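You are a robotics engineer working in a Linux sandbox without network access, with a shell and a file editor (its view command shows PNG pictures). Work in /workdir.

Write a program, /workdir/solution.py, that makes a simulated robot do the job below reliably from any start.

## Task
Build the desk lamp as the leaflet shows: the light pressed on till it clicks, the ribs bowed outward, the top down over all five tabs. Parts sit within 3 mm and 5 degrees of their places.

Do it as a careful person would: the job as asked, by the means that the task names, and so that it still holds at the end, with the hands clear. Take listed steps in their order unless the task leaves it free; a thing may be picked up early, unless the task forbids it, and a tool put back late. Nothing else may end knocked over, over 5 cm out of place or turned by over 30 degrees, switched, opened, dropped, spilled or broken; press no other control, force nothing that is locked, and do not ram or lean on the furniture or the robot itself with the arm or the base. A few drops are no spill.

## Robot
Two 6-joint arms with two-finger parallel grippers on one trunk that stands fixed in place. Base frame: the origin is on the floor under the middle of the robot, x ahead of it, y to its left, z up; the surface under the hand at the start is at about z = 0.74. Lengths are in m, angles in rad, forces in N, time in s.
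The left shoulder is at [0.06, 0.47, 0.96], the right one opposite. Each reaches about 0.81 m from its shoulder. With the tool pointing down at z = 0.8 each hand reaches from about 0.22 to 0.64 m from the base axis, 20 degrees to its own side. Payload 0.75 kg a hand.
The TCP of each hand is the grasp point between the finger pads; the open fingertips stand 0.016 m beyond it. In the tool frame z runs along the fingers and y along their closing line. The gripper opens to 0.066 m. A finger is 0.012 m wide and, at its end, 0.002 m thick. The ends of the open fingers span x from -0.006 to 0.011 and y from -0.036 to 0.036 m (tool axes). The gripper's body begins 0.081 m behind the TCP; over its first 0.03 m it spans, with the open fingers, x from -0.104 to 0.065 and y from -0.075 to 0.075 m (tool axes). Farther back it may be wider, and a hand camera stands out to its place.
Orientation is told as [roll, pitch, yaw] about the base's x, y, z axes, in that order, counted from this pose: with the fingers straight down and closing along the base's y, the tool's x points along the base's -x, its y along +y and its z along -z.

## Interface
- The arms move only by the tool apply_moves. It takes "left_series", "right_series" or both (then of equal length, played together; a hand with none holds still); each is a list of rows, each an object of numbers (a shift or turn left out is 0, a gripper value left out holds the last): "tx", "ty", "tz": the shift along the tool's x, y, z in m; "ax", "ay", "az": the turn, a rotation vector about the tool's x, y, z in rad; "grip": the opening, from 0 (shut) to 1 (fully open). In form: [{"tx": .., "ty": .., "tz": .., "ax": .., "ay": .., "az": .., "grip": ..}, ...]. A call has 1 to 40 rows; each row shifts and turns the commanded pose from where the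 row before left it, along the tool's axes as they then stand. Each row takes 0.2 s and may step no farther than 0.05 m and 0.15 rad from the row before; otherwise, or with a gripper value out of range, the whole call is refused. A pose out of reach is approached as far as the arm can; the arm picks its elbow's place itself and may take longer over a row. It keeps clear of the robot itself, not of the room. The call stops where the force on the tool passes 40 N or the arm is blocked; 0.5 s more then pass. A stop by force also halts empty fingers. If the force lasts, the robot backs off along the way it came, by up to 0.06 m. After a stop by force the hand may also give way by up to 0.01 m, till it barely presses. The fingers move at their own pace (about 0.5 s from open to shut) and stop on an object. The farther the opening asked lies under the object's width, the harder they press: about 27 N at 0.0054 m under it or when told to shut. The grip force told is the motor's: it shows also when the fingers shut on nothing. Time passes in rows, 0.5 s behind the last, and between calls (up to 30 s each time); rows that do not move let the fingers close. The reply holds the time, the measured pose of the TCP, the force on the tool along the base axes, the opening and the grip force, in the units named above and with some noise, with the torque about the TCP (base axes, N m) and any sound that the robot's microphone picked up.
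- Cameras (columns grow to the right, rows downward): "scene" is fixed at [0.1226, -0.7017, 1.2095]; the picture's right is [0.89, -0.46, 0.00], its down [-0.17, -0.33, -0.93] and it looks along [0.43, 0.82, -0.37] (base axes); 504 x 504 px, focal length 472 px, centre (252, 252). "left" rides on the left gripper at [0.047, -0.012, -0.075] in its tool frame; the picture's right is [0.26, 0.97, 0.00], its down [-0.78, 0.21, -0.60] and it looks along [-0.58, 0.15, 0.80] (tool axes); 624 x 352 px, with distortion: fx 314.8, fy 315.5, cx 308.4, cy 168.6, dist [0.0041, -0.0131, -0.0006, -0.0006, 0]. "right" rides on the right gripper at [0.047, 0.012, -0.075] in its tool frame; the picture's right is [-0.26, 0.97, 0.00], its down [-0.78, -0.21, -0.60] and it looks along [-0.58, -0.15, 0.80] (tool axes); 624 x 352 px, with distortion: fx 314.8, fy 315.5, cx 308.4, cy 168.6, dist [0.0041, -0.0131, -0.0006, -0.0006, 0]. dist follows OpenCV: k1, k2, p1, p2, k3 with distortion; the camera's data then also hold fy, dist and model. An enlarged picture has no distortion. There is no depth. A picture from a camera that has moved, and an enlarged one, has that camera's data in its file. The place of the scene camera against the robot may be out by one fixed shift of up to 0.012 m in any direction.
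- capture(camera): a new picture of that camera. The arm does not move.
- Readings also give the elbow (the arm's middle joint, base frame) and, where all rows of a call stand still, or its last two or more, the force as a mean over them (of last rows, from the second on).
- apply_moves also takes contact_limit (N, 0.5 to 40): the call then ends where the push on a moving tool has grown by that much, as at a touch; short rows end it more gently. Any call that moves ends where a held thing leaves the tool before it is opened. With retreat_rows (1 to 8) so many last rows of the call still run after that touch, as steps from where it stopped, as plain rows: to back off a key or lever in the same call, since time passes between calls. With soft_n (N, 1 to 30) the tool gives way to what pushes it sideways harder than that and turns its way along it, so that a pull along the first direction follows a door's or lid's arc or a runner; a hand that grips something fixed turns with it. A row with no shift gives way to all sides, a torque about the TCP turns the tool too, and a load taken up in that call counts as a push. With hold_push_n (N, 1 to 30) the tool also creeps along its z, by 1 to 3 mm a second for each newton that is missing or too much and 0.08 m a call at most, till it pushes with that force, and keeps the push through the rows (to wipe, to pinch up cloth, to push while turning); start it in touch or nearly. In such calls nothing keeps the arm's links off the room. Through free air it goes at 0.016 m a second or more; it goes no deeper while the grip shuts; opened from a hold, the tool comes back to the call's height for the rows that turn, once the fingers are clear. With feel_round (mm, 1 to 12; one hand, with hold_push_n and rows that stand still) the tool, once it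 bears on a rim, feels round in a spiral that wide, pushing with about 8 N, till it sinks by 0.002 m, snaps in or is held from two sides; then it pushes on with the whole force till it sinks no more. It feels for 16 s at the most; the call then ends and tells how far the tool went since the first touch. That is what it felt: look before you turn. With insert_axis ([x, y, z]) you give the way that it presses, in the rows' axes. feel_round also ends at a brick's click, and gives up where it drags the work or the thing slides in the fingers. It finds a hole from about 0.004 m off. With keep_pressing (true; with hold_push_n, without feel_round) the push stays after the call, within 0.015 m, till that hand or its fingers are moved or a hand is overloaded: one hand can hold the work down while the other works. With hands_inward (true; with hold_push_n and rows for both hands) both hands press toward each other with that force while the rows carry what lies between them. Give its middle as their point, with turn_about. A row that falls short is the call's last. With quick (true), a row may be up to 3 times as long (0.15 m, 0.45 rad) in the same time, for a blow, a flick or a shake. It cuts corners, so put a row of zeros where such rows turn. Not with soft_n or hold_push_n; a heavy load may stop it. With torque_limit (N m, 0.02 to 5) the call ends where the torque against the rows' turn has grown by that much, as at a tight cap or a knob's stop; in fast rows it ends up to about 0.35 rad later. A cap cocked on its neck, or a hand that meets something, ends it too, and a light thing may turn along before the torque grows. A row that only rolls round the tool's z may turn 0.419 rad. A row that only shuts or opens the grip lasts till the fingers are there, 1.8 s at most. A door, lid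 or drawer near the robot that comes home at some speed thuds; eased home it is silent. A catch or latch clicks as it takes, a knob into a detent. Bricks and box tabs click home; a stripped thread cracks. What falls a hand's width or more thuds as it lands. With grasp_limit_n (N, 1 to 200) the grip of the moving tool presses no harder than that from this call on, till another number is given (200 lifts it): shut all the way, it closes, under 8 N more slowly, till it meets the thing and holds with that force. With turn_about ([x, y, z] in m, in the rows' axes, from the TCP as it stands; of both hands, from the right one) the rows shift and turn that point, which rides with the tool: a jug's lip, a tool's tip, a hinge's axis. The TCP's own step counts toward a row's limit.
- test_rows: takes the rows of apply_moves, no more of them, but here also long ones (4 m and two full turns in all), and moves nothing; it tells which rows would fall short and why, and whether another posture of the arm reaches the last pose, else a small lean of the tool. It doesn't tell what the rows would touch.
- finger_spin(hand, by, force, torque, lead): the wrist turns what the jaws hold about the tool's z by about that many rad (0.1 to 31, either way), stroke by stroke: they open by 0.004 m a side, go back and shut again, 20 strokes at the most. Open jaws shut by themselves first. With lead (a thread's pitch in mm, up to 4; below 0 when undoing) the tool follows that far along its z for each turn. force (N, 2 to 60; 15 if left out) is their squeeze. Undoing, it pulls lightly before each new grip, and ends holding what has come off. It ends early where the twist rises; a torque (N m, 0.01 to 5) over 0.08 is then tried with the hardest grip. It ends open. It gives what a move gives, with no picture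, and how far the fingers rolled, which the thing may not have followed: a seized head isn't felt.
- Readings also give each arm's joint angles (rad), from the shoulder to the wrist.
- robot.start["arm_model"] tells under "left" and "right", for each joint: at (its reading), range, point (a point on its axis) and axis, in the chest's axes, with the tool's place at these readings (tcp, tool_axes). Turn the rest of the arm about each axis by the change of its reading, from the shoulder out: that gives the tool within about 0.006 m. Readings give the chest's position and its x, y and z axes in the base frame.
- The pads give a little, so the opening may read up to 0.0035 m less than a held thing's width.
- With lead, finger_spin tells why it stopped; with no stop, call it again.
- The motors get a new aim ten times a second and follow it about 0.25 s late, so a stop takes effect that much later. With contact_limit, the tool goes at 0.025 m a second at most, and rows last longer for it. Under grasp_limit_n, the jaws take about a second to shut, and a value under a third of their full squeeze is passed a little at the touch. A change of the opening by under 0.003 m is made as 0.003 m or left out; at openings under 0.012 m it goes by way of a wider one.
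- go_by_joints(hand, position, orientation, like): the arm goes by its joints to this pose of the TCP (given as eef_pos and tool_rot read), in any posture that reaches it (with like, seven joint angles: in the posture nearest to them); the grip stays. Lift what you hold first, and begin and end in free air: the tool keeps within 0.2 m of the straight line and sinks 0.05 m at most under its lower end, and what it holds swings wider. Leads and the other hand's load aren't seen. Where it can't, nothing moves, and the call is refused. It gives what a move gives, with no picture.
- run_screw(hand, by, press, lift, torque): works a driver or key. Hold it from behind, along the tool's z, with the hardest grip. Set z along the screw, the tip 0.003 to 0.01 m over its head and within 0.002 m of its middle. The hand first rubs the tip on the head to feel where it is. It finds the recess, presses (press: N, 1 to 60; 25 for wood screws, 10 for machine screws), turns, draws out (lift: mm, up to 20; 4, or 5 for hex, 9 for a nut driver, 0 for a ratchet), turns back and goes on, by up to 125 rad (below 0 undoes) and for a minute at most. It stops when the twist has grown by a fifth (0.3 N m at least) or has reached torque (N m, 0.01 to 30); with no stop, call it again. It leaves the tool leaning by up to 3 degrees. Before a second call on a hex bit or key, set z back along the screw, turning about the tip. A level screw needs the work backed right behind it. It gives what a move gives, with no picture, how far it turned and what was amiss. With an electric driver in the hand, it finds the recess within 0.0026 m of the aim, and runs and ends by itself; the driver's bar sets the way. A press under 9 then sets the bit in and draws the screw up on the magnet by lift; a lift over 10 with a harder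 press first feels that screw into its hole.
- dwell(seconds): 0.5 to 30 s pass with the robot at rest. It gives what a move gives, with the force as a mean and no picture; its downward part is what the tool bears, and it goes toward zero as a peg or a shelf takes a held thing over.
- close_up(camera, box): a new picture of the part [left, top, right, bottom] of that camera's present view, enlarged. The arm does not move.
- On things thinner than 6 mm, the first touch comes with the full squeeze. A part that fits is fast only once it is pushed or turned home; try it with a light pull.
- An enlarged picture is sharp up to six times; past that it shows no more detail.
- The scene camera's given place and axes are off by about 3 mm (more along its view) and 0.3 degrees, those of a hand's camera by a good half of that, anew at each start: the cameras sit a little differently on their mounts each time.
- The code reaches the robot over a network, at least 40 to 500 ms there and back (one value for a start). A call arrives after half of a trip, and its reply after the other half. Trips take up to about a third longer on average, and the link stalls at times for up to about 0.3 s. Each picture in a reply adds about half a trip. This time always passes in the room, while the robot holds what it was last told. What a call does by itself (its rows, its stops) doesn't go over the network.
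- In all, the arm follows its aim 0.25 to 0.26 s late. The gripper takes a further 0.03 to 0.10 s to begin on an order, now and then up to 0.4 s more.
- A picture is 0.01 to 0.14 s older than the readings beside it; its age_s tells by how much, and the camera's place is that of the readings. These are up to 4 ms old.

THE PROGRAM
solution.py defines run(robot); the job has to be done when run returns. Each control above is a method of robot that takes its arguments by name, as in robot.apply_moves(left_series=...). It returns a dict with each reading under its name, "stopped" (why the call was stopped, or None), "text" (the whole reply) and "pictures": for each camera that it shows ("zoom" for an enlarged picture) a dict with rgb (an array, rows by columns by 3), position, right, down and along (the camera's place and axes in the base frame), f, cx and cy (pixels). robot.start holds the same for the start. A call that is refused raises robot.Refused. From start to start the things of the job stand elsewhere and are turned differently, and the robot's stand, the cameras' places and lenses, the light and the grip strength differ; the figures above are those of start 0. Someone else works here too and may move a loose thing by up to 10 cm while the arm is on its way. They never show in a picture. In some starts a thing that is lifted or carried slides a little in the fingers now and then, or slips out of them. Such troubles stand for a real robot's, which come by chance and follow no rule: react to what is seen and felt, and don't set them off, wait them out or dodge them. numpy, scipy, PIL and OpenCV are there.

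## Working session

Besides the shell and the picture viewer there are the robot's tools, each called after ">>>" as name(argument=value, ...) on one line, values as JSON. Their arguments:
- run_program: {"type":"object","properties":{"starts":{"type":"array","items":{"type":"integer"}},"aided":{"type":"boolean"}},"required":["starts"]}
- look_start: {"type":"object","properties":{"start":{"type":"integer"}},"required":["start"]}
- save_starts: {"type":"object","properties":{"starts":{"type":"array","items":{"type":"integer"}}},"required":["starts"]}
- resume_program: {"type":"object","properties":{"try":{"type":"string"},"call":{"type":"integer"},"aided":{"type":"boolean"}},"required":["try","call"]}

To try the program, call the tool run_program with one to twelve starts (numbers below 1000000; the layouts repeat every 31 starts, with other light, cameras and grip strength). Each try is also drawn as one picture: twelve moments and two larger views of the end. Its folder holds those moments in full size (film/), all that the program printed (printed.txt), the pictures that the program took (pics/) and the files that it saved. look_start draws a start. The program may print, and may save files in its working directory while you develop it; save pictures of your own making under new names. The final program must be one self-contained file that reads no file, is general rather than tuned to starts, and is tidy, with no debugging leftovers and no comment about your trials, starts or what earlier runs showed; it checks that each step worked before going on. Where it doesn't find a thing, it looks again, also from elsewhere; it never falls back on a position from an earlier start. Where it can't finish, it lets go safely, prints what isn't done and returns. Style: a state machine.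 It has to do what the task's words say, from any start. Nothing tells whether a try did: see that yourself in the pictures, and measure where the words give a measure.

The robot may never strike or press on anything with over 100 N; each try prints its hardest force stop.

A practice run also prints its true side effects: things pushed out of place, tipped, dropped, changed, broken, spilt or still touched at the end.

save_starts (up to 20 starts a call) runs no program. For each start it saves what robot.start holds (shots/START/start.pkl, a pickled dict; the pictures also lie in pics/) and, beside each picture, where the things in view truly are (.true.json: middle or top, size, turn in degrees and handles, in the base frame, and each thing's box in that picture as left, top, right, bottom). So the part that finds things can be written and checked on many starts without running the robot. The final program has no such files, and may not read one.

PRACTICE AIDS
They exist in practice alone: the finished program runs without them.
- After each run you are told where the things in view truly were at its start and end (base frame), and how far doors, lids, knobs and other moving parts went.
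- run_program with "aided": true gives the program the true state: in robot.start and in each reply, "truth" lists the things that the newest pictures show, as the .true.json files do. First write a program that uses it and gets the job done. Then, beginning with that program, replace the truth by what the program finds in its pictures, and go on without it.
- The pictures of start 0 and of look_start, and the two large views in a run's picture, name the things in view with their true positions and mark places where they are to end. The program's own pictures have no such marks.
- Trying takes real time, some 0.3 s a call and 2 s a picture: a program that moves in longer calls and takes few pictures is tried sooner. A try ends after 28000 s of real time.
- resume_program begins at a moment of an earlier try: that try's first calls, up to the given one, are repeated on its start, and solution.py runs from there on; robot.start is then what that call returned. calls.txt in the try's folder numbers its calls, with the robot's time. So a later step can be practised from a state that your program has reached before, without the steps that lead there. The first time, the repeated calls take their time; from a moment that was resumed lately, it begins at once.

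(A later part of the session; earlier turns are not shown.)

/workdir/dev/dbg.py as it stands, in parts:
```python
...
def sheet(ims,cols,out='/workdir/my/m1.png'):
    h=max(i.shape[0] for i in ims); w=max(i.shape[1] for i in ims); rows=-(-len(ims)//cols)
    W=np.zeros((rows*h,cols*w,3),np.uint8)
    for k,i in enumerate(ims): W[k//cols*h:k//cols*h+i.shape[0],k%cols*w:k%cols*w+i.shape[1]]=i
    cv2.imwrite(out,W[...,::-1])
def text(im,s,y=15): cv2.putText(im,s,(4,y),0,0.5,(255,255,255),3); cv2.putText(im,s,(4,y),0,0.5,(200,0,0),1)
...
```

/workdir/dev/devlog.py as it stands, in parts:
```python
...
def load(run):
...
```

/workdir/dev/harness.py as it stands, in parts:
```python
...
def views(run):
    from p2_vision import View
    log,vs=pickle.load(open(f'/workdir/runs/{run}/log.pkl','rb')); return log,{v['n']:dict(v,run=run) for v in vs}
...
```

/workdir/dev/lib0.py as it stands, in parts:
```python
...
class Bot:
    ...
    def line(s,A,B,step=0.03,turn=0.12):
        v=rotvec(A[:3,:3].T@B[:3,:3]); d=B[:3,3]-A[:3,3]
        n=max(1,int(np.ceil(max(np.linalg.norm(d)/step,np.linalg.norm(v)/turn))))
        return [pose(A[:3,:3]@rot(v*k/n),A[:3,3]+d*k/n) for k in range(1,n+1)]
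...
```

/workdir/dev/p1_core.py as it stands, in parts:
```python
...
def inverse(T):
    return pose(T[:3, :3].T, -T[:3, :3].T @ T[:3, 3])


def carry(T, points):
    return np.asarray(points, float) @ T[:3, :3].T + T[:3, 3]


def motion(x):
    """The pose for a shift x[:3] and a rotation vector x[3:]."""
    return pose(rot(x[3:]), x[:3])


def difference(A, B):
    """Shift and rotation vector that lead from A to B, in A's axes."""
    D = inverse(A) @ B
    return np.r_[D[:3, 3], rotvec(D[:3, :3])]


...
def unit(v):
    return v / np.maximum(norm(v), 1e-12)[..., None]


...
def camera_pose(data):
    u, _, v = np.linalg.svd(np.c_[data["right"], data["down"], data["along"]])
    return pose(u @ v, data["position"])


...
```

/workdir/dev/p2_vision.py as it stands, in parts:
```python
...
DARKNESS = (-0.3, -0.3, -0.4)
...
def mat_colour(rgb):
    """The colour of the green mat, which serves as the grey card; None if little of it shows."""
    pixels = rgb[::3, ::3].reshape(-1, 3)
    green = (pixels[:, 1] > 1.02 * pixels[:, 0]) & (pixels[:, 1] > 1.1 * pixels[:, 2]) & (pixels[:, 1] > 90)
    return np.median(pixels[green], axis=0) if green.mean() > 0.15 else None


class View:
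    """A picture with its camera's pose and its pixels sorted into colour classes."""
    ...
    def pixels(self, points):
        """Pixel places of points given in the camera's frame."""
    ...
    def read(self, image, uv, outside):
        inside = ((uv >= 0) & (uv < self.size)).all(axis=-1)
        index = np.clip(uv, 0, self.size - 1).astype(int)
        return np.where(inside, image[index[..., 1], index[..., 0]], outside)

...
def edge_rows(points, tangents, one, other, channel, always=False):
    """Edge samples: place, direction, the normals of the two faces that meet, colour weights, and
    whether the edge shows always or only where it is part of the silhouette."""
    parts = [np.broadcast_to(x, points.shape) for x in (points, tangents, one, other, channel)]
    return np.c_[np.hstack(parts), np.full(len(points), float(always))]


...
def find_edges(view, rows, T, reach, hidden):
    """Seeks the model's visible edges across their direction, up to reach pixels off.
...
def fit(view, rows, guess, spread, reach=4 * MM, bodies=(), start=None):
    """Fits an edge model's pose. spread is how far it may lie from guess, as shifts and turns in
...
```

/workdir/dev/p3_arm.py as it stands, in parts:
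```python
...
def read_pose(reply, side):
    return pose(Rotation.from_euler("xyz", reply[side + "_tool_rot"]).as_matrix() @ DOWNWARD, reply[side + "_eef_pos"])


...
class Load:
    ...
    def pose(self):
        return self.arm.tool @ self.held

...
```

```bash
cd /workdir/runs; for s in 1 2 3 4; do echo "--- $s"; grep -n -A14 "== fetch_block\|== return_block" 038_start$s/notes.txt | cut -c1-170 | grep -v "==" | head -60; done
```

```text
--- 1
105-197|336   measure block 0.691 0.261 162 d [2.1 -1.6 -1.6] tilt 0.271
106-197|336 !! TROUBLE fetch_block the block is not where it was
109-212|353   spotted base 0.857 [440.5 268.0 765.0]
110-212|353   spotted block 0.757 [454.0 -287.5 760.0]
111-212|353   spotted top 1.000 [507.0 424.0 746.0]
114-215|371   sight left 0.851 0.966 170 d [-2.4 -0.9 0.0] tilt 0.230 rise 0.416
115-219|378   sight left 0.839 0.960 144 d [0.33 0.32 -0.19] tilt 0.310 rise 0.888
116-223|385   sight left 0.821 0.980 149 d [0.23 0.20 0.03] tilt 0.408 rise 1.305
117-227|394   sight left 0.821 0.921 139 d [-0.29 0.56 -0.13] tilt 0.324 rise 1.111
118-231|401   sight left 0.821 0.955 147 d [-0.79 -0.06 -0.06] tilt 0.291 rise 1.111
--
121-236|409   measure block 0.724 0.440 273 d [0.4 1.1 -2.5] tilt 0.440
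122-240|419    settle right [0.1 -1.3 1.6] [-0.14 0.26 -0.45] trim [0.0 -2.2 -3.2 0.0 0.0 0.0]
123-241|421    settle right [0.3 -0.9 2.2] [0.05 0.29 -0.19] trim [0.0 -4.0 -2.4 0.0 0.0 0.0]
124-242|421   measure block 1.000 0.775 93 d [-2.9 1.1 -0.2] tilt 0.662
125-244|426    settle right [0.99 -1.06 -0.40] [0.13 0.32 -0.48] trim [0.0 -3.9 -1.2 0.0 0.0 0.0]
126-245|429    settle right [1.6 -0.1 -0.4] [-0.03 0.45 -0.32] trim [0.0 -3.7 -0.8 0.0 0.0 0.0]
127-246|429   measure block 1.000 0.807 88 d [-0.17 -0.01 0.75] tilt 0.724
128-249|440   slid block [-4.7 0.9 0.2] [0.11 -0.07 -0.63] 59.4
129-254|446   measure block 1.000 0.650 78 d [7.8 13.6 0.5] tilt 0.679
132-258|454   measure block 0.634 0.361 173 d [3.4 6.1 -2.2] tilt 1.099
133-260|459    settle left [-0.4 -1.9 0.6] [0.31 -0.24 0.03] trim [0.0 -1.1 -2.4 0.0 0.0 0.0]
134-261|462    settle left [1.4 1.2 1.5] [-0.47 0.31 0.14] trim [0.0 -1.8 -3.8 0.0 0.0 0.0]
--
251-415|744   measure block 0.988 0.801 165 d [3.3 1.9 -8.4] tilt 0.225
252-419|753    settle right [0.9 1.7 -0.0] [-0.12 0.29 -0.47] trim [0.0 -3.0 -2.0 0.0 0.0 0.0]
253-420|755    settle right [0.57 0.54 -0.02] [0.18 0.25 -0.12] trim [0.0 -2.2 -2.8 0.0 0.0 0.0]
254-421|755   measure block 1.000 0.959 187 d [-7.0 -5.8 10.6] tilt 0.354
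255-423|760    settle right [-1.2 -1.5 -0.9] [0.43 0.01 -0.16] trim [0.0 -0.2 -2.6 0.0 0.0 0.0]
256-424|763    settle right [-0.07 -1.14 -0.77] [0.37 0.14 -0.14] trim [0.0 1.4 -3.2 0.0 0.0 0.0]
257-425|763   measure block 1.000 0.978 181 d [0.28 0.58 0.77] tilt 0.297
258-428|774   slid block [0.85 -1.47 0.13] [-0.22 -0.07 0.48] 59.4
259-433|780   measure block 1.000 0.971 200 d [7.9 19.8 -1.1] tilt 0.415
262-437|785   measure block 1.000 0.830 171 d [0.1 2.5 1.9] tilt 0.189
263-441|795    settle right [0.2 0.8 2.0] [-0.40 0.17 -0.18] trim [0.0 -0.7 -2.1 0.0 0.0 0.0]
264-442|797    settle right [0.23 -1.03 1.00] [-0.01 0.31 -0.27] trim [0.0 -1.9 0.1 0.0 0.0 0.0]
265-443|797   measure block 1.000 0.979 188 d [-0.0 -2.7 -1.5] tilt 0.403
266-445|802    settle right [1.7 -0.1 -0.0] [0.18 0.32 -0.23] trim [0.0 -2.0 -1.0 0.0 0.0 0.0]
267-446|804    settle right [2.7 0.6 0.6] [-0.10 0.43 0.05] trim [0.0 -3.8 -1.2 0.0 0.0 0.0]
268-447|804   measure block 1.000 0.966 199 d [-0.43 0.24 0.29] tilt 0.415
269-449|808 !! TROUBLE return_block the fingers missed the block
272-467|832   spotted block 1.000 [478.9 -211.4 760.0]
275-471|840   measure block 1.000 0.903 186 d [2.8 0.5 0.1] tilt 0.214
276-475|850    settle right [-1.8 -1.0 -0.2] [-0.03 0.32 -0.83] trim [0.0 -2.1 1.2 0.0 0.0 0.0]
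277-476|852    settle right [-0.47 -0.08 -0.28] [0.07 0.22 -0.41] trim [0.00 -0.49 0.96 0.00 0.00 0.00]
278-477|852   measure block 1.000 0.942 179 d [-0.9 -1.5 -2.9] tilt 0.509
279-479|857    settle right [3.2 0.8 0.5] [0.03 0.29 0.23] trim [0.0 -2.3 -1.0 0.0 0.0 0.0]
280-480|859    settle right [2.5 0.5 0.2] [-0.05 0.23 -0.02] trim [0.0 -3.9 -1.6 0.0 0.0 0.0]
281-481|859   measure block 1.000 0.985 203 d [-1.6 0.7 1.1] tilt 0.402
282-483|863 !! TROUBLE return_block the fingers missed the block
285-501|886   spotted block 1.000 [495.1 -190.8 760.0]
288-505|895   measure block 1.000 0.893 184 d [2.7 -0.2 -0.5] tilt 0.228
289-509|905    settle right [0.62 1.30 -0.08] [-0.15 0.30 -0.27] trim [0.0 -2.6 -3.2 0.0 0.0 0.0]
290-510|907    settle right [0.13 -0.53 -0.41] [0.11 0.31 -0.40] trim [0.0 -1.6 -2.8 0.0 0.0 0.0]
291-511|907   measure block 1.000 0.963 184 d [-3.0 -1.6 -1.5] tilt 0.344
292-513|912    settle right [2.5 -0.5 -0.4] [0.11 0.45 -0.04] trim [0.0 -2.0 -2.8 0.0 0.0 0.0]
293-514|914    settle right [1.13 -1.45 -0.54] [0.29 0.20 -0.14] trim [0.0 -2.3 -2.1 0.0 0.0 0.0]
294-515|914   measure block 1.000 0.956 197 d [-0.19 0.06 0.61] tilt 0.360
295-517|919 !! TROUBLE return_block the fingers missed the block
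298-535|941   spotted block 1.000 [512.7 -171.2 760.0]
--- 2
98-169|277   measure block 0.817 0.670 400 d [-5.9 0.8 1.8] tilt 0.697
99-173|287    settle right [0.18 -0.95 0.33] [0.04 0.37 -0.37] trim [0.0 -0.5 2.2 0.0 0.0 0.0]
100-174|289    settle right [0.18 0.29 0.77] [-0.17 0.34 -0.11] trim [0.0 -0.7 2.8 0.0 0.0 0.0]
101-175|289   measure block 1.000 0.819 95 d [2.4 -3.2 -0.8] tilt 0.237
102-177|294    settle right [0.28 0.69 -0.90] [-0.15 0.34 -0.28] trim [0.0 1.0 2.0 0.0 0.0 0.0]
103-178|296    settle right [1.31 1.31 -0.09] [-0.21 0.23 -0.27] trim [0.00 1.42 0.39 0.00 0.00 0.00]
104-179|296   measure block 1.000 0.861 99 d [-0.41 -0.62 0.66] tilt 0.199
105-182|306   slid block [-5.6 3.1 0.5] [0.06 0.17 -0.66] 59.6
106-187|312   measure block 1.000 0.754 92 d [-0.94 0.12 -0.15] tilt 0.294
109-191|319   measure block 0.710 0.654 310 d [-1.3 5.1 1.6] tilt 0.248
110-193|324    settle left [-0.3 0.2 2.2] [-0.14 0.24 0.03] trim [0.0 -4.4 0.8 0.0 0.0 0.0]
111-194|324   rib 0.662 53 [1.29 -0.20 -0.27] [-0.14 -0.23 0.34]
--
235-353|609   measure block 1.000 0.932 192 d [-1.2 1.7 0.0] tilt 0.379
236-357|618    settle right [1.7 0.8 1.1] [-0.20 0.43 -0.12] trim [0.00 0.08 0.88 0.00 0.00 0.00]
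237-358|620    settle right [2.6 2.3 1.5] [-0.37 0.31 -0.01] trim [0.00 -1.40 -1.17 0.00 0.00 0.00]
238-359|620   measure block 1.000 0.974 189 d [1.1 -6.4 -0.9] tilt 0.352
239-361|625    settle right [0.35 -0.12 0.03] [0.19 0.26 -0.51] trim [0.0 -0.7 -1.7 0.0 0.0 0.0]
240-362|627    settle right [-0.51 -1.28 0.18] [0.25 0.27 -0.38] trim [0.00 -0.78 0.60 0.00 0.00 0.00]
241-363|627   measure block 1.000 0.970 191 d [-0.36 -0.16 -0.07] tilt 0.456
242-365|631   >> stopped in row 1 (right hand): the held thing left the tool; the commanded pose is now the measured one | 
243-365|631 !! TROUBLE return_block the fingers missed the block
246-383|654   spotted block 0.976 [357.6 132.1 760.0]
249-387|663   measure block 0.964 0.748 154 d [0.9 4.9 -0.1] tilt 0.093
250-391|672    settle right [1.43 0.95 -0.30] [-0.10 0.29 -0.43] trim [0.00 -0.03 -1.14 0.00 0.00 0.00]
251-392|674    settle right [0.67 -0.12 -0.11] [0.05 0.34 -0.16] trim [0.00 0.32 -0.77 0.00 0.00 0.00]
252-393|674   measure block 1.000 0.962 175 d [-0.5 -9.2 -0.8] tilt 0.455
253-395|679    settle right [0.99 0.39 0.77] [-0.07 0.10 -0.42] trim [0.00 -0.92 -0.61 0.00 0.00 0.00]
254-396|681    settle right [2.4 0.4 0.7] [-0.07 0.40 -0.14] trim [0.0 -2.2 -0.9 0.0 0.0 0.0]
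255-397|681   measure block 1.000 0.947 179 d [0.33 -0.02 0.35] tilt 0.518
256-399|685 !! TROUBLE return_block the fingers missed the block
259-417|708   spotted block 0.952 [357.1 156.8 760.0]
262-421|718   measure block 0.952 0.786 162 d [-0.2 2.9 0.0] tilt 0.083
263-425|727    settle right [1.46 1.26 0.67] [-0.12 0.41 -0.27] trim [0.0 -2.6 -1.4 0.0 0.0 0.0]
264-426|729    settle right [2.0 2.2 0.6] [-0.27 0.40 -0.31] trim [0.0 -2.6 -3.3 0.0 0.0 0.0]
265-427|729   measure block 1.000 0.978 178 d [0.8 -8.9 -0.7] tilt 0.442
266-429|734    settle right [-1.9 -2.0 -1.1] [0.34 0.12 -0.50] trim [0.00 -0.93 -0.90 0.00 0.00 0.00]
267-430|736    settle right [-1.9 -0.8 -1.2] [0.06 0.07 -0.39] trim [0.00 0.90 0.80 0.00 0.00 0.00]
268-431|736   measure block 1.000 0.973 180 d [-0.05 0.21 0.45] tilt 0.444
269-434|746   slid block [0.83 -0.87 -0.41] [0.49 0.14 0.28] 59.6
270-439|752   measure block 1.000 0.953 184 d [0.88 0.25 -0.38] tilt 0.142
273-Traceback (most recent call last):
274-  File "/workdir/dev/harness.py", line 64, in main
275-    job=Job(dev); job.run(job.survey)
--- 3
92-167|280   measure block 0.831 0.649 385 d [0.24 -0.17 0.43] tilt 0.704
93-171|290    settle right [1.5 1.1 2.6] [-0.41 0.10 -0.03] trim [0.0 -3.1 -0.1 0.0 0.0 0.0]
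94-172|292    settle right [1.6 0.9 2.1] [-0.33 0.21 -0.05] trim [0.0 -5.6 -0.1 0.0 0.0 0.0]
95-173|292   measure block 1.000 0.813 87 d [-1.3 -2.3 -0.7] tilt 0.604
96-175|298    settle right [-0.09 -0.07 -0.62] [0.26 0.35 -0.14] trim [0.0 -2.9 -2.5 0.0 0.0 0.0]
97-176|300    settle right [-0.35 0.72 -0.65] [-0.01 0.26 -0.20] trim [0.0 -0.4 -4.4 0.0 0.0 0.0]
98-177|300   measure block 1.000 0.833 95 d [0.22 0.32 0.32] tilt 0.684
99-180|310   slid block [-4.5 3.0 0.9] [0.09 0.23 -0.36] 59.5
100-185|316   measure block 1.000 0.806 100 d [0.24 0.20 0.94] tilt 0.291
103-189|324   measure block 0.719 0.662 313 d [0.57 0.25 0.07] tilt 0.434
104-191|330    settle left [-0.0 -0.1 -1.7] [0.17 -0.03 0.13] trim [0.0 1.8 -2.6 0.0 0.0 0.0]
105-192|330   rib 0.662 51 [0.38 -0.31 -0.68] [-0.13 0.17 0.19]
--
422-533|957   measure block 1.000 0.908 187 d [-1.19 -0.51 1.11] tilt 0.483
423-537|967    settle right [-1.7 -1.1 -0.7] [0.14 0.09 -0.65] trim [0.0 0.8 -2.1 0.0 0.0 0.0]
424-538|969    settle right [-1.40 -1.33 -0.40] [0.23 0.12 -0.25] trim [0.0 1.7 -0.0 0.0 0.0 0.0]
425-539|969   measure block 1.000 0.958 183 d [-1.05 -1.00 -0.19] tilt 0.099
426-541|974    settle right [2.2 -0.1 1.0] [0.10 0.11 0.16] trim [0.00 -0.30 -0.74 0.00 0.00 0.00]
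427-542|976    settle right [1.12 -1.20 0.52] [0.13 0.14 -0.03] trim [0.0 -2.0 0.9 0.0 0.0 0.0]
428-543|976   measure block 1.000 0.966 199 d [0.08 0.18 0.11] tilt 0.397
429-546|987   slid block [1.8 -2.1 0.6] [-0.03 0.23 0.32] 59.4
430-551|993   measure block 1.000 0.954 186 d [0.54 0.57 -0.43] tilt 0.287
433-Traceback (most recent call last):
434-  File "/workdir/dev/harness.py", line 64, in main
435-    job=Job(dev); job.run(job.survey)
--- 4
172-320|517   measure block 0.784 0.568 324 d [-2.7 1.8 2.1] tilt 1.342
173-324|526    settle right [0.90 0.90 0.87] [-0.02 0.19 -0.16] trim [0.00 -0.92 -0.71 0.00 0.00 0.00]
174-325|528    settle right [-0.11 0.67 0.37] [0.10 0.01 -0.38] trim [0.0 -0.6 -1.8 0.0 0.0 0.0]
175-326|528   measure block 1.000 0.775 86 d [-4.3 -3.9 -1.3] tilt 0.040
176-328|532    settle right [1.8 -0.5 0.8] [0.03 0.30 -0.01] trim [0.0 -2.7 -1.0 0.0 0.0 0.0]
177-329|534    settle right [0.42 -1.36 -0.37] [0.42 -0.00 0.08] trim [0.0 -2.5 -1.9 0.0 0.0 0.0]
178-330|534   measure block 1.000 0.838 98 d [-0.25 -0.38 -0.16] tilt 0.186
179-333|541   slid block [-4.5 -0.3 -0.0] [0.16 0.08 -0.60] 59.4
180-338|547   measure block 1.000 0.764 81 d [-0.20 0.74 0.54] tilt 0.153
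183-342|554   measure block 0.719 0.532 252 d [4.7 1.5 2.5] tilt 1.584
184-344|558    settle left [-0.74 -1.08 0.96] [0.01 -0.06 0.07] trim [0.0 -4.8 4.5 0.0 0.0 0.0]
185-345|558   rib 0.662 53 [3.8 -0.1 -0.5] [0.18 -0.00 -0.25]
--
303-500|824   measure block 0.988 0.777 160 d [2.8 3.5 -11.8] tilt 0.276
304-504|833    settle right [-2.1 -0.4 0.3] [0.34 -0.22 -0.26] trim [0.0 -1.9 -0.7 0.0 0.0 0.0]
305-505|835    settle right [-1.13 1.29 0.57] [-0.09 -0.01 -0.46] trim [0.0 -1.8 0.3 0.0 0.0 0.0]
306-506|835   measure block 1.000 0.969 190 d [-6.7 -6.0 10.4] tilt 0.070
307-508|839    settle right [0.36 -0.88 -0.76] [0.16 0.24 -0.09] trim [0.00 -0.40 0.10 0.00 0.00 0.00]
308-509|839   measure block 1.000 0.925 185 d [-0.13 0.09 0.06] tilt 0.129
309-512|846   slid block [0.06 0.09 -0.17] [0.20 -0.10 -0.10] 59.4
310-517|852   measure block 1.000 0.962 179 d [0.00 -0.22 -1.03] tilt 0.049
313-Traceback (most recent call last):
314-  File "/workdir/dev/harness.py", line 64, in main
315-    job=Job(dev); job.run(job.survey)
316-                  ~~~~~~~^^^^^^^^^^^^
```

```bash
cd /workdir; python3 -c "
import cv2,numpy as np
ims=[np.hstack([cv2.imread(f'shots/{s}/pics/'+[f for f in sorted(__import__('os').listdir(f'shots/{s}/pics')) if f.endswith(side+'.png')][0]) for side in ('left','right')]) for s in (1,7,12)]
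cv2.imwrite('my/m1.png',np.vstack(ims))"; cat dev/dbg.py; cat my/ov.py
```

```text
from p2_vision import *
PAL=np.array([(128,0,128),(0,160,0),(140,70,30),(230,200,120),(255,120,0),(255,255,0),(255,255,255),(0,0,0),(0,0,255)],np.uint8)
def label_img(v):
    o=PAL[v.labels].copy(); o[v.hidden]=(o[v.hidden]//2+(0,0,70)); return o
def overlay(v,k=1,crop=None):
    im=np.clip(v.colour*[165,180,150],0,255).astype(np.uint8)
    im=cv2.resize(im,None,fx=k,fy=k,interpolation=cv2.INTER_CUBIC)
    noise=max(0.7,v.focal[0]/900)
    for places,miss,uv,*_ in getattr(v,'debug',[]):
        for p,m in zip(uv,miss):
            cv2.circle(im,(int(p[0]*k),int(p[1]*k)),0 if k<2 else 1,(0,0,255) if abs(m)<1.5*noise else (255,0,0),-1)
    return im
def mark(im,v,P,col=(255,0,255),k=1):
    for p in v.project(np.atleast_2d(P)): cv2.circle(im,(int(p[0]*k),int(p[1]*k)),1,col,-1)
def sheet(ims,cols,out='/workdir/my/m1.png'):
    h=max(i.shape[0] for i in ims); w=max(i.shape[1] for i in ims); rows=-(-len(ims)//cols)
    W=np.zeros((rows*h,cols*w,3),np.uint8)
    for k,i in enumerate(ims): W[k//cols*h:k//cols*h+i.shape[0],k%cols*w:k%cols*w+i.shape[1]]=i
    cv2.imwrite(out,W[...,::-1])
def text(im,s,y=15): cv2.putText(im,s,(4,y),0,0.5,(255,255,255),3); cv2.putText(im,s,(4,y),0,0.5,(200,0,0),1)
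NAMES={'base':'lamp base','top':'lamp top','light':'puck light','tube':'shade tube','block':'slotted block'}
import sys,glob,cv2,numpy as np
sys.path.insert(0,'/workdir/dev'); import dbg
run=sys.argv[1]; cols=int(sys.argv[2]); fs=sorted(glob.glob(f'/workdir/runs/{run}/ov/*.jpg'))
sel=sys.argv[3:]
if len(sel)==1 and sel[0].startswith('-'): fs=fs[int(sel[0]):]
elif sel: fs=[f'/workdir/runs/{run}/ov/{int(x):04d}.jpg' for x in sel]
ims=[]
for f in fs:
    im=cv2.imread(f)[...,::-1].copy(); dbg.text(im,f[-8:-4]); ims.append(im)
dbg.sheet(ims,cols)
```

View /workdir/my/m1.png

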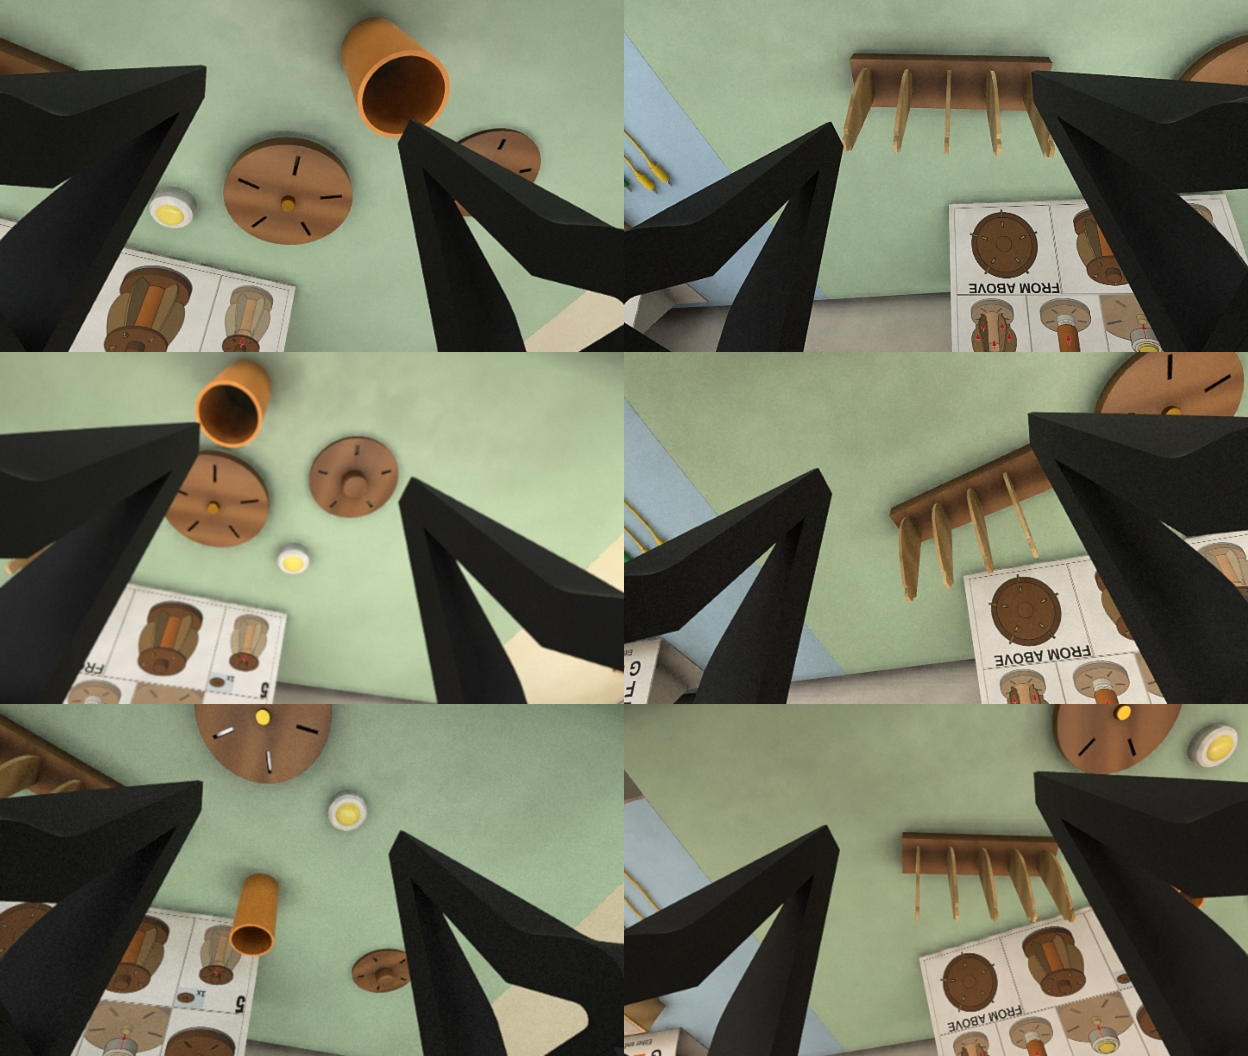

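```bash
cd /workdir/dev; cat > t13.py <<'E'
import pickle
from p3_arm import *
import dbg
out={}
ims=[]
for side in ('left','right'):
  for sign in (-1,1):
    im=np.full((700,600,3),255,np.uint8); corners=[]
    for s in range(31):
        st=pickle.load(open(f'/workdir/shots/{s}/start.pkl','rb')); d=st['pictures'][side]
        M=inverse(read_pose(st,side))@camera_pose(d)
        g=cv2.GaussianBlur(d['rgb'].max(axis=2).astype(np.float32),(0,0),0.6)
        big=cv2.resize(g,None,fx=4,fy=4,interpolation=cv2.INTER_CUBIC)
        m=(big<75).astype(np.uint8)
        cs,_=cv2.findContours(m,cv2.RETR_LIST,cv2.CHAIN_APPROX_NONE)
        P=np.vstack([c[:,0] for c in cs if len(c)>600])/4+0.125
        K=np.array([[d['f'],0,d['cx']],[0,d['fy'],d['cy']],[0,0,1]])
        xy=cv2.undistortPoints(P[:,None].astype(np.float64),K,np.array(d['dist'],float))[:,0]
        rays=np.c_[xy,np.ones(len(xy))]@M[:3,:3].T
        t=(sign*0.033-M[1,3])/rays[:,1]; Q=(M[:3,3]+rays*t[:,None])[t>0]/MM
        for x,_,z in Q:
            u,v=int((x+30)*10),int((30-z)*10)
            if 0<=u<600 and 0<=v<700: im[v,u]=0
    for x in range(-30,30,10): cv2.line(im,((x+30)*10,0),((x+30)*10,700),(255,150,150),1); dbg.text(im[:,(x+30)*10:].copy(),str(x))
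    for z in range(-40,30,10): cv2.line(im,(0,(30-z)*10),(600,(30-z)*10),(255,150,150),1)
    dbg.text(im,f'{side} {sign}  x -30..30, z 30..-40'); ims.append(im)
dbg.sheet(ims,2)
E
python3 t13.py
```

```text
(no output)
```

View /workdir/my/m1.png

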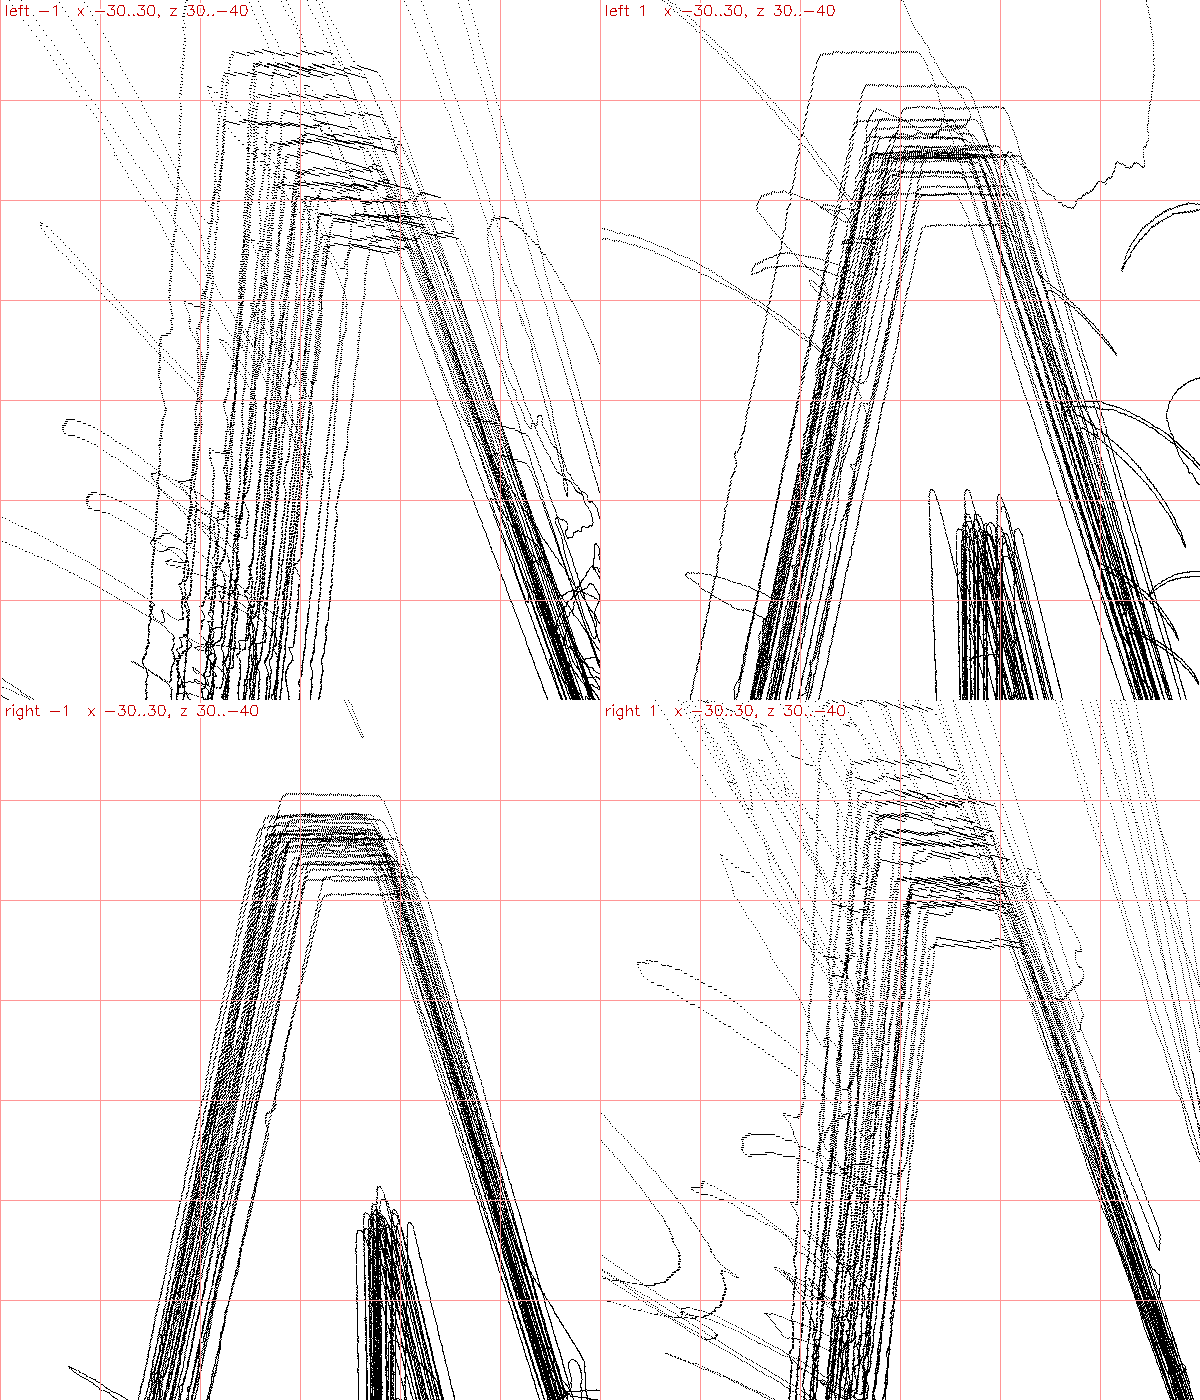

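```bash
cd /workdir/dev; cat > t14.py <<'E'
import pickle
from p3_arm import *
import dbg
def lines(m):
    xa,ya,dax,day,xb,dbx,zt=m; L=[]
    for s in (-1,1):
        a=np.array([xa,s*ya,zt]); b=np.array([xb,s*33,zt]); a2=np.array([xa,s*33,zt])
        L+=[(a+np.array([dax,s*day,-1])*2,a+np.array([dax,s*day,-1])*25,(1,0,0)),(b+(1.5,0,0),a2-(2.5,0,0),(0,0,1)),(b+np.array([dbx,0,-1])*2,b+np.array([dbx,0,-1])*25,(-1,0,0))]
    return L
def rows(m):
    R=[]
    for k,(a,b,n) in enumerate(lines(m)):
        P=np.linspace(a,b,12)*MM; R.append(edge_rows(P,unit(b-a),n,n,DARKNESS,True))
    return np.vstack(R)
V=[]
for side in ('left','right'):
    for s in range(31):
        st=pickle.load(open(f'/workdir/shots/{s}/start.pkl','rb')); d=st['pictures'][side]
        M=inverse(read_pose(st,side))@camera_pose(d)
        mat=mat_colour(d['rgb']); v=View(d,M,np.array([165.,180,146]) if mat is None else mat); v.hidden[:]=False; V.append(v)
m=np.array([8,34.5,0.2,0.2,-2,-0.25,16]); X=np.zeros((62,6))
SP=np.array([1.5*MM]*3+[0.003]*3)
for it in range(3):
    obs=[]
    for i,v in enumerate(V):
        R=rows(m); R=np.c_[R,np.arange(len(R))]
        T,share,count=fit(v,R,np.eye(4),np.array([2*MM]*3+[0.003]*3),4*MM)
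        f,n,p,_=find_edges(v,R,inverse(v.pose)@T,2.5,v.hidden); obs.append((f[:,16].astype(int),n,p))
        X[i]=difference(v.pose,inverse(T)@v.pose)
    def res(x):
        P=rows(x[:7])[:,:3]; out=[]
        for i,(v,(k,n,p)) in enumerate(zip(V,obs)):
            e=x[7+6*i:13+6*i]
            out+=[((v.pixels(carry(inverse(v.pose@motion(e)),P[k]))-p)*n).sum(1)/0.5,e/SP]
        return np.concatenate(out)
    from scipy.sparse import lil_matrix
    x0=np.r_[m,X.ravel()]; S=lil_matrix((len(res(x0)),len(x0))); r=0
    for i,(k,n,p) in enumerate(obs): S[r:r+len(k)+6,:7]=1; S[r:r+len(k)+6,7+6*i:13+6*i]=1; r+=len(k)+6
    sol=least_squares(res,x0,jac_sparsity=S,loss='soft_l1',x_scale=np.r_[1,1,.05,.05,1,.05,1,np.tile(SP,62)],max_nfev=30)
    m=sol.x[:7]; X=sol.x[7:].reshape(-1,6); print(m.round(3),np.median(abs(sol.fun))*.5,(X.std(0)*1000).round(2),(X[:31].mean(0)*1000).round(2),(X[31:].mean(0)*1000).round(2))
for s in (1,2,3,4): print(s,(X[s]*1000).round(1),(X[31+s]*1000).round(1))
print([len(o[0]) for o in obs])
E
time python3 t14.py
```

```text
[ 9.282 32.587  0.239  0.276 -1.236 -0.193 15.599] 0.09640150684366211 [1.28 1.11 1.81 1.61 2.31 8.8 ] [ 0.54 -0.15  0.26  0.97 -1.89 -8.08] [-0.46  0.33 -0.22  0.63  1.57  8.38]
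[ 9.633 30.25   0.242  0.302 -1.327 -0.179 15.722] 0.11330695628172732 [ 1.48  1.08  1.82  2.04  5.81 11.56] [  0.98  -0.03   0.37   1.85  -5.42 -11.57] [-0.92  0.38 -0.14  1.15  5.29 11.08]
[ 9.459 30.284  0.248  0.293 -1.495 -0.172 15.762] 0.12812887007759538 [ 1.61  1.12  1.82  1.65  9.06 11.71] [  1.27   0.02   0.44   1.69  -8.3  -11.67] [-1.23  0.45 -0.07  1.16  8.36 11.26]
1 [  0.7   1.4  -1.5   1.5  -6.9 -12.9] [-1.5  1.1 -2.6  0.5  7.7  8.6]
2 [  0.1   0.9   0.6   2.9 -18.  -14.7] [-0.1 -0.2  1.2  1.5  9.3 10.6]
3 [  0.4   1.1   1.4  -1.1  -7.5 -14.6] [-2.1  0.3 -1.3  2.1  6.2  9.2]
4 [  0.6  -3.4  -0.2   7.5  -4.5 -14.3] [-2.4 -0.5  2.3  2.9  4.  10. ]
[66, 66, 67, 67, 60, 67, 60, 64, 64, 65, 63, 65, 67, 67, 66, 62, 64, 66, 59, 67, 66, 63, 63, 63, 67, 65, 69, 63, 65, 63, 65, 69, 67, 67, 63, 64, 66, 68, 65, 68, 69, 67, 66, 66, 64, 69, 66, 65, 63, 62, 67, 67, 64, 66, 66, 65, 65, 67, 64, 63, 69, 67]
real	0m32.187s
user	0m30.443s
sys	0m1.752s
```

```bash
cd /workdir/dev; python3 - <<'E'
s=open('t14.py').read()
a=s.index('def lines'); b=s.index('V=[]')
s=s[:a]+'''def rows(m,side):
    R=[]
    for y,(x0,x1,z1,x2,z2,x3) in zip((-33,33),m.reshape(2,6)):
        y*=1 if side=='left' else -1
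        C=np.array([(x0,y,-10),(x1,y,z1),(x2,y,z2),(x3,y,-10)])
        for a,b,n in zip(C,C[1:],((-1,0,0),(0,0,1),(1,0,0))):
            R.append(edge_rows(np.linspace(a,b,16)[2:-2]*MM,unit(b-a),n,n,DARKNESS,True))
    return np.vstack(R)
'''+s[b:]
s=s.replace("v.hidden[:]=False;","v.hidden[:]=False; v.side=side;").replace("m=np.array([8,34.5,0.2,0.2,-2,-0.25,16])","m=np.array([-5,-2,14,7,13,16,-7,-2,15,8,15,16.])")
s=s.replace("R=rows(m);","R=rows(m,v.side);").replace("P=rows(x[:7])[:,:3];","PP={s:rows(x[:7],s)[:,:3] for s in('left','right')};").replace("P[k]","PP[v.side][k]")
s=s.replace("x[:7]","x[:12]").replace("7+6*i:13+6*i","12+6*i:18+6*i").replace(",:7]",",:12]").replace("x[7:]","x[12:]").replace("np.r_[1,1,.05,.05,1,.05,1,","np.r_[np.ones(12),")
open('t14.py','w').write(s)
E
time python3 t14.py
```

```text
[-1.9920e+00  1.6000e-02  1.2989e+01  9.6410e+00  1.2555e+01  1.6126e+01
 -7.6870e+00 -2.0910e+00  1.6670e+01  8.3000e+00  1.6678e+01  1.6505e+01] 0.08393024503460601 [1.23 1.14 1.8  1.46 1.4  2.2 ] [-0.44 -0.32  0.07  0.34 -0.02 -0.45] [ 0.47  0.11 -0.42 -0.18  0.19 -0.03]
[-2.31  -0.237 13.5    9.785 13.059 15.79  -7.534 -1.972 16.461  8.397
 16.477 16.501] 0.08255871558460129 [1.21 1.1  1.8  1.72 1.06 2.31] [-0.33 -0.31  0.1   0.27 -0.04 -0.51] [ 0.37  0.13 -0.39 -0.16  0.15 -0.07]
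[-2.367 -0.294 13.605  9.959 13.149 15.673 -7.497 -1.949 16.411  8.417
 16.427 16.504] 0.0838557900652382 [1.2  1.1  1.8  1.71 1.14 2.26] [-0.32 -0.31  0.1   0.17 -0.01 -0.55] [ 0.35  0.13 -0.39 -0.17  0.17 -0.11]
1 [-0.8  1.  -1.9  0.   0.  -1.3] [-0.1  0.9 -3.   0.2  1.2 -3.8]
2 [-2.2  0.5  0.5  0.6 -2.5 -4. ] [ 1.6 -0.6  0.9 -0.2  0.1 -0.3]
3 [-1.1  0.8  1.1 -1.6 -0.1 -2.6] [-0.8  0.  -1.8  1.2  0.  -2.7]
4 [-0.6 -3.9 -0.6  4.8 -0.4 -1.7] [-1.2 -0.8  1.9  2.6 -0.5 -1.4]
[68, 69, 67, 70, 67, 58, 64, 68, 64, 66, 58, 62, 63, 66, 69, 64, 64, 63, 64, 65, 68, 66, 66, 68, 68, 69, 66, 63, 67, 63, 67, 70, 69, 67, 66, 69, 64, 67, 66, 67, 66, 63, 67, 69, 68, 57, 72, 67, 65, 59, 68, 66, 67, 66, 69, 68, 67, 65, 66, 68, 67, 68]
real	0m31.904s
user	0m30.837s
sys	0m1.220s
```

```bash
cd /workdir/dev; python3 - <<'E'
s=open('t14.py').read()
s=s.replace("        return np.concatenate(out)","        E=x[12:].reshape(-1,6); out.append(30*(E[:31].mean(0)+E[31:].mean(0)*(-1,1,1,1,-1,-1))/SP)\n        return np.concatenate(out)")
s=s.replace("    sol=least","    S[r:,12:]=1\n    sol=least").replace("jac_sparsity=S,","").replace("max_nfev=30","max_nfev=4").replace("range(3):","range(2):").replace("m=np.array([-5,-2,14,7,13,16,-7,-2,15,8,15,16.])","m=np.array([-2.4,-.3,13.6,10,13.1,15.7,-7.5,-2,16.4,8.4,16.4,16.5])")
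open('t14.py','w').write(s)
E
time python3 t14.py
```

```text
[-3.491 -1.298 15.032  9.36  14.548 15.09  -7.41  -1.949 15.96   8.351
 15.981 16.303] 0.0870044963067942 [1.19 1.16 1.82 0.93 0.72 2.38] [-0.15 -0.1   0.44  0.03  0.35 -0.61] [ 0.19  0.35 -0.06 -0.11 -0.21 -0.1 ]
[-3.396 -1.196 15.107  9.517 14.641 15.22  -7.222 -1.78  15.864  8.517
 15.883 16.441] 0.08784894089109355 [1.19 1.18 1.82 0.63 0.48 1.99] [-0.06 -0.2   0.33 -0.01  0.01 -0.23] [ 0.11  0.27 -0.17 -0.1  -0.01 -0.29]
1 [-0.5  1.1 -1.7 -0.3  0.  -1.3] [-0.2  1.  -2.8 -0.1  0.4 -3.1]
2 [-2.1  0.6  0.7  0.8 -1.1 -3.1] [ 1.4 -0.4  1.1 -0.3 -0.  -0.9]
3 [-0.8  1.1  1.3 -0.1 -0.1 -1.8] [-1.   0.1 -1.5  0.1 -0.5 -2. ]
4 [-0.3 -4.1 -0.4  1.2 -0.3 -2.1] [-1.5 -0.8  2.1  0.8 -0.3 -1.4]
[68, 68, 66, 70, 69, 60, 64, 67, 65, 69, 58, 63, 65, 68, 69, 65, 61, 63, 65, 68, 70, 64, 65, 68, 66, 69, 69, 61, 70, 62, 67, 69, 69, 68, 66, 69, 66, 68, 68, 68, 69, 63, 69, 68, 67, 65, 71, 66, 69, 62, 69, 64, 69, 65, 67, 67, 69, 64, 66, 67, 70, 69]
real	0m47.102s
user	0m46.700s
sys	0m1.964s
```

```bash
cd /workdir; python3 my/ov.py 038_start2 2 393 397 427 431; cd dev; python3 - <<'E'
import harness,numpy as np
log,vs=harness.views('038_start2')
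for n,name,k,r,tag in log:
    if 393<=n<=402 or 431<=n<=435 or 362<=n<=366: print(n,name,len(k.get('right_series',[])),r.get('right_eef_pos'),r.get('right_wrist_force'),r.get('right_grip_width'),r.get('right_gripper_force'),r.get('stopped'))
for n in (363,387,393,397,417,421,431,439):
    if n in vs: print(n,[ {k:v for k,v in t.items() if k in('middle','top','turn','turn_deg','size')} for t in vs[n]['truth'] if t['name']=='slotted block'])
E
```

```text
362 apply_moves 7 [0.3906, -0.0291, 0.7899] [-0.1, -0.4, 0.1] 0.0659 0.0 None
363 close_up 0 None None None None None
364 apply_moves 8 [0.3883, -0.0042, 0.7657] [-0.2, 1.2, 0.5] 0.0659 0.1 None
365 apply_moves 1 [0.3881, -0.0045, 0.7656] [0.1, 0.5, -0.6] 0.0096 0.0 stopped in row 1 (right hand): the held thing left the tool; the commanded pose is now the measured one
366 apply_moves 0 [0.3882, -0.0046, 0.7655] [0.2, 0.6, 0.5] 0.0 24.4 None
393 close_up 0 None None None None None
394 apply_moves 8 [0.3582, -0.002, 0.7888] [1.4, 1.6, -1.3] 0.0659 0.1 None
395 apply_moves 7 [0.355, -0.0036, 0.7872] [0.1, 0.8, -1.2] 0.0659 0.0 None
396 apply_moves 7 [0.3549, -0.0046, 0.7862] [-0.7, 0.1, -0.6] 0.0659 0.0 None
397 close_up 0 None None None None None
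398 apply_moves 8 [0.3622, 0.0218, 0.7689] [0.9, 1.1, 0.6] 0.0659 0.0 None
399 apply_moves 1 [0.3599, 0.0226, 0.7685] [-0.1, 0.4, 0.3] 0.0 21.3 None
400 apply_moves 0 [0.3596, 0.0227, 0.7685] [0.6, 0.3, -0.3] 0.0 21.9 None
401 apply_moves 2 [0.3592, 0.0213, 0.7673] [-0.7, -0.8, 0.1] 0.0 21.9 None
402 apply_moves 1 [0.3595, 0.022, 0.768] [0.1, 0.4, 0.2] 0.0181 0.0 None
431 close_up 0 None None None None None
432 apply_moves 8 [0.3606, 0.0436, 0.7654] [0.6, 0.4, 0.1] 0.0659 0.1 None
433 apply_moves 1 [0.3606, 0.0436, 0.7657] [-0.1, -0.5, 1.2] 0.0596 30.6 None
434 apply_moves 30 [0.5493, -0.2576, 0.7692] [1.8, 0.3, -0.9] 0.0596 30.4 None
435 apply_moves 2 [0.5492, -0.2576, 0.769] [1.3, 0.1, -1.3] 0.0596 31.2 None
363 [{'size': [0.23, 0.06, 0.02]}]
387 [{'size': [0.23, 0.06, 0.02]}]
393 [{'size': [0.23, 0.06, 0.02]}]
397 [{'size': [0.23, 0.06, 0.02]}]
417 []
421 [{'size': [0.23, 0.06, 0.02]}]
431 [{'size': [0.23, 0.06, 0.02]}]
439 [{'size': [0.23, 0.06, 0.02]}]
```

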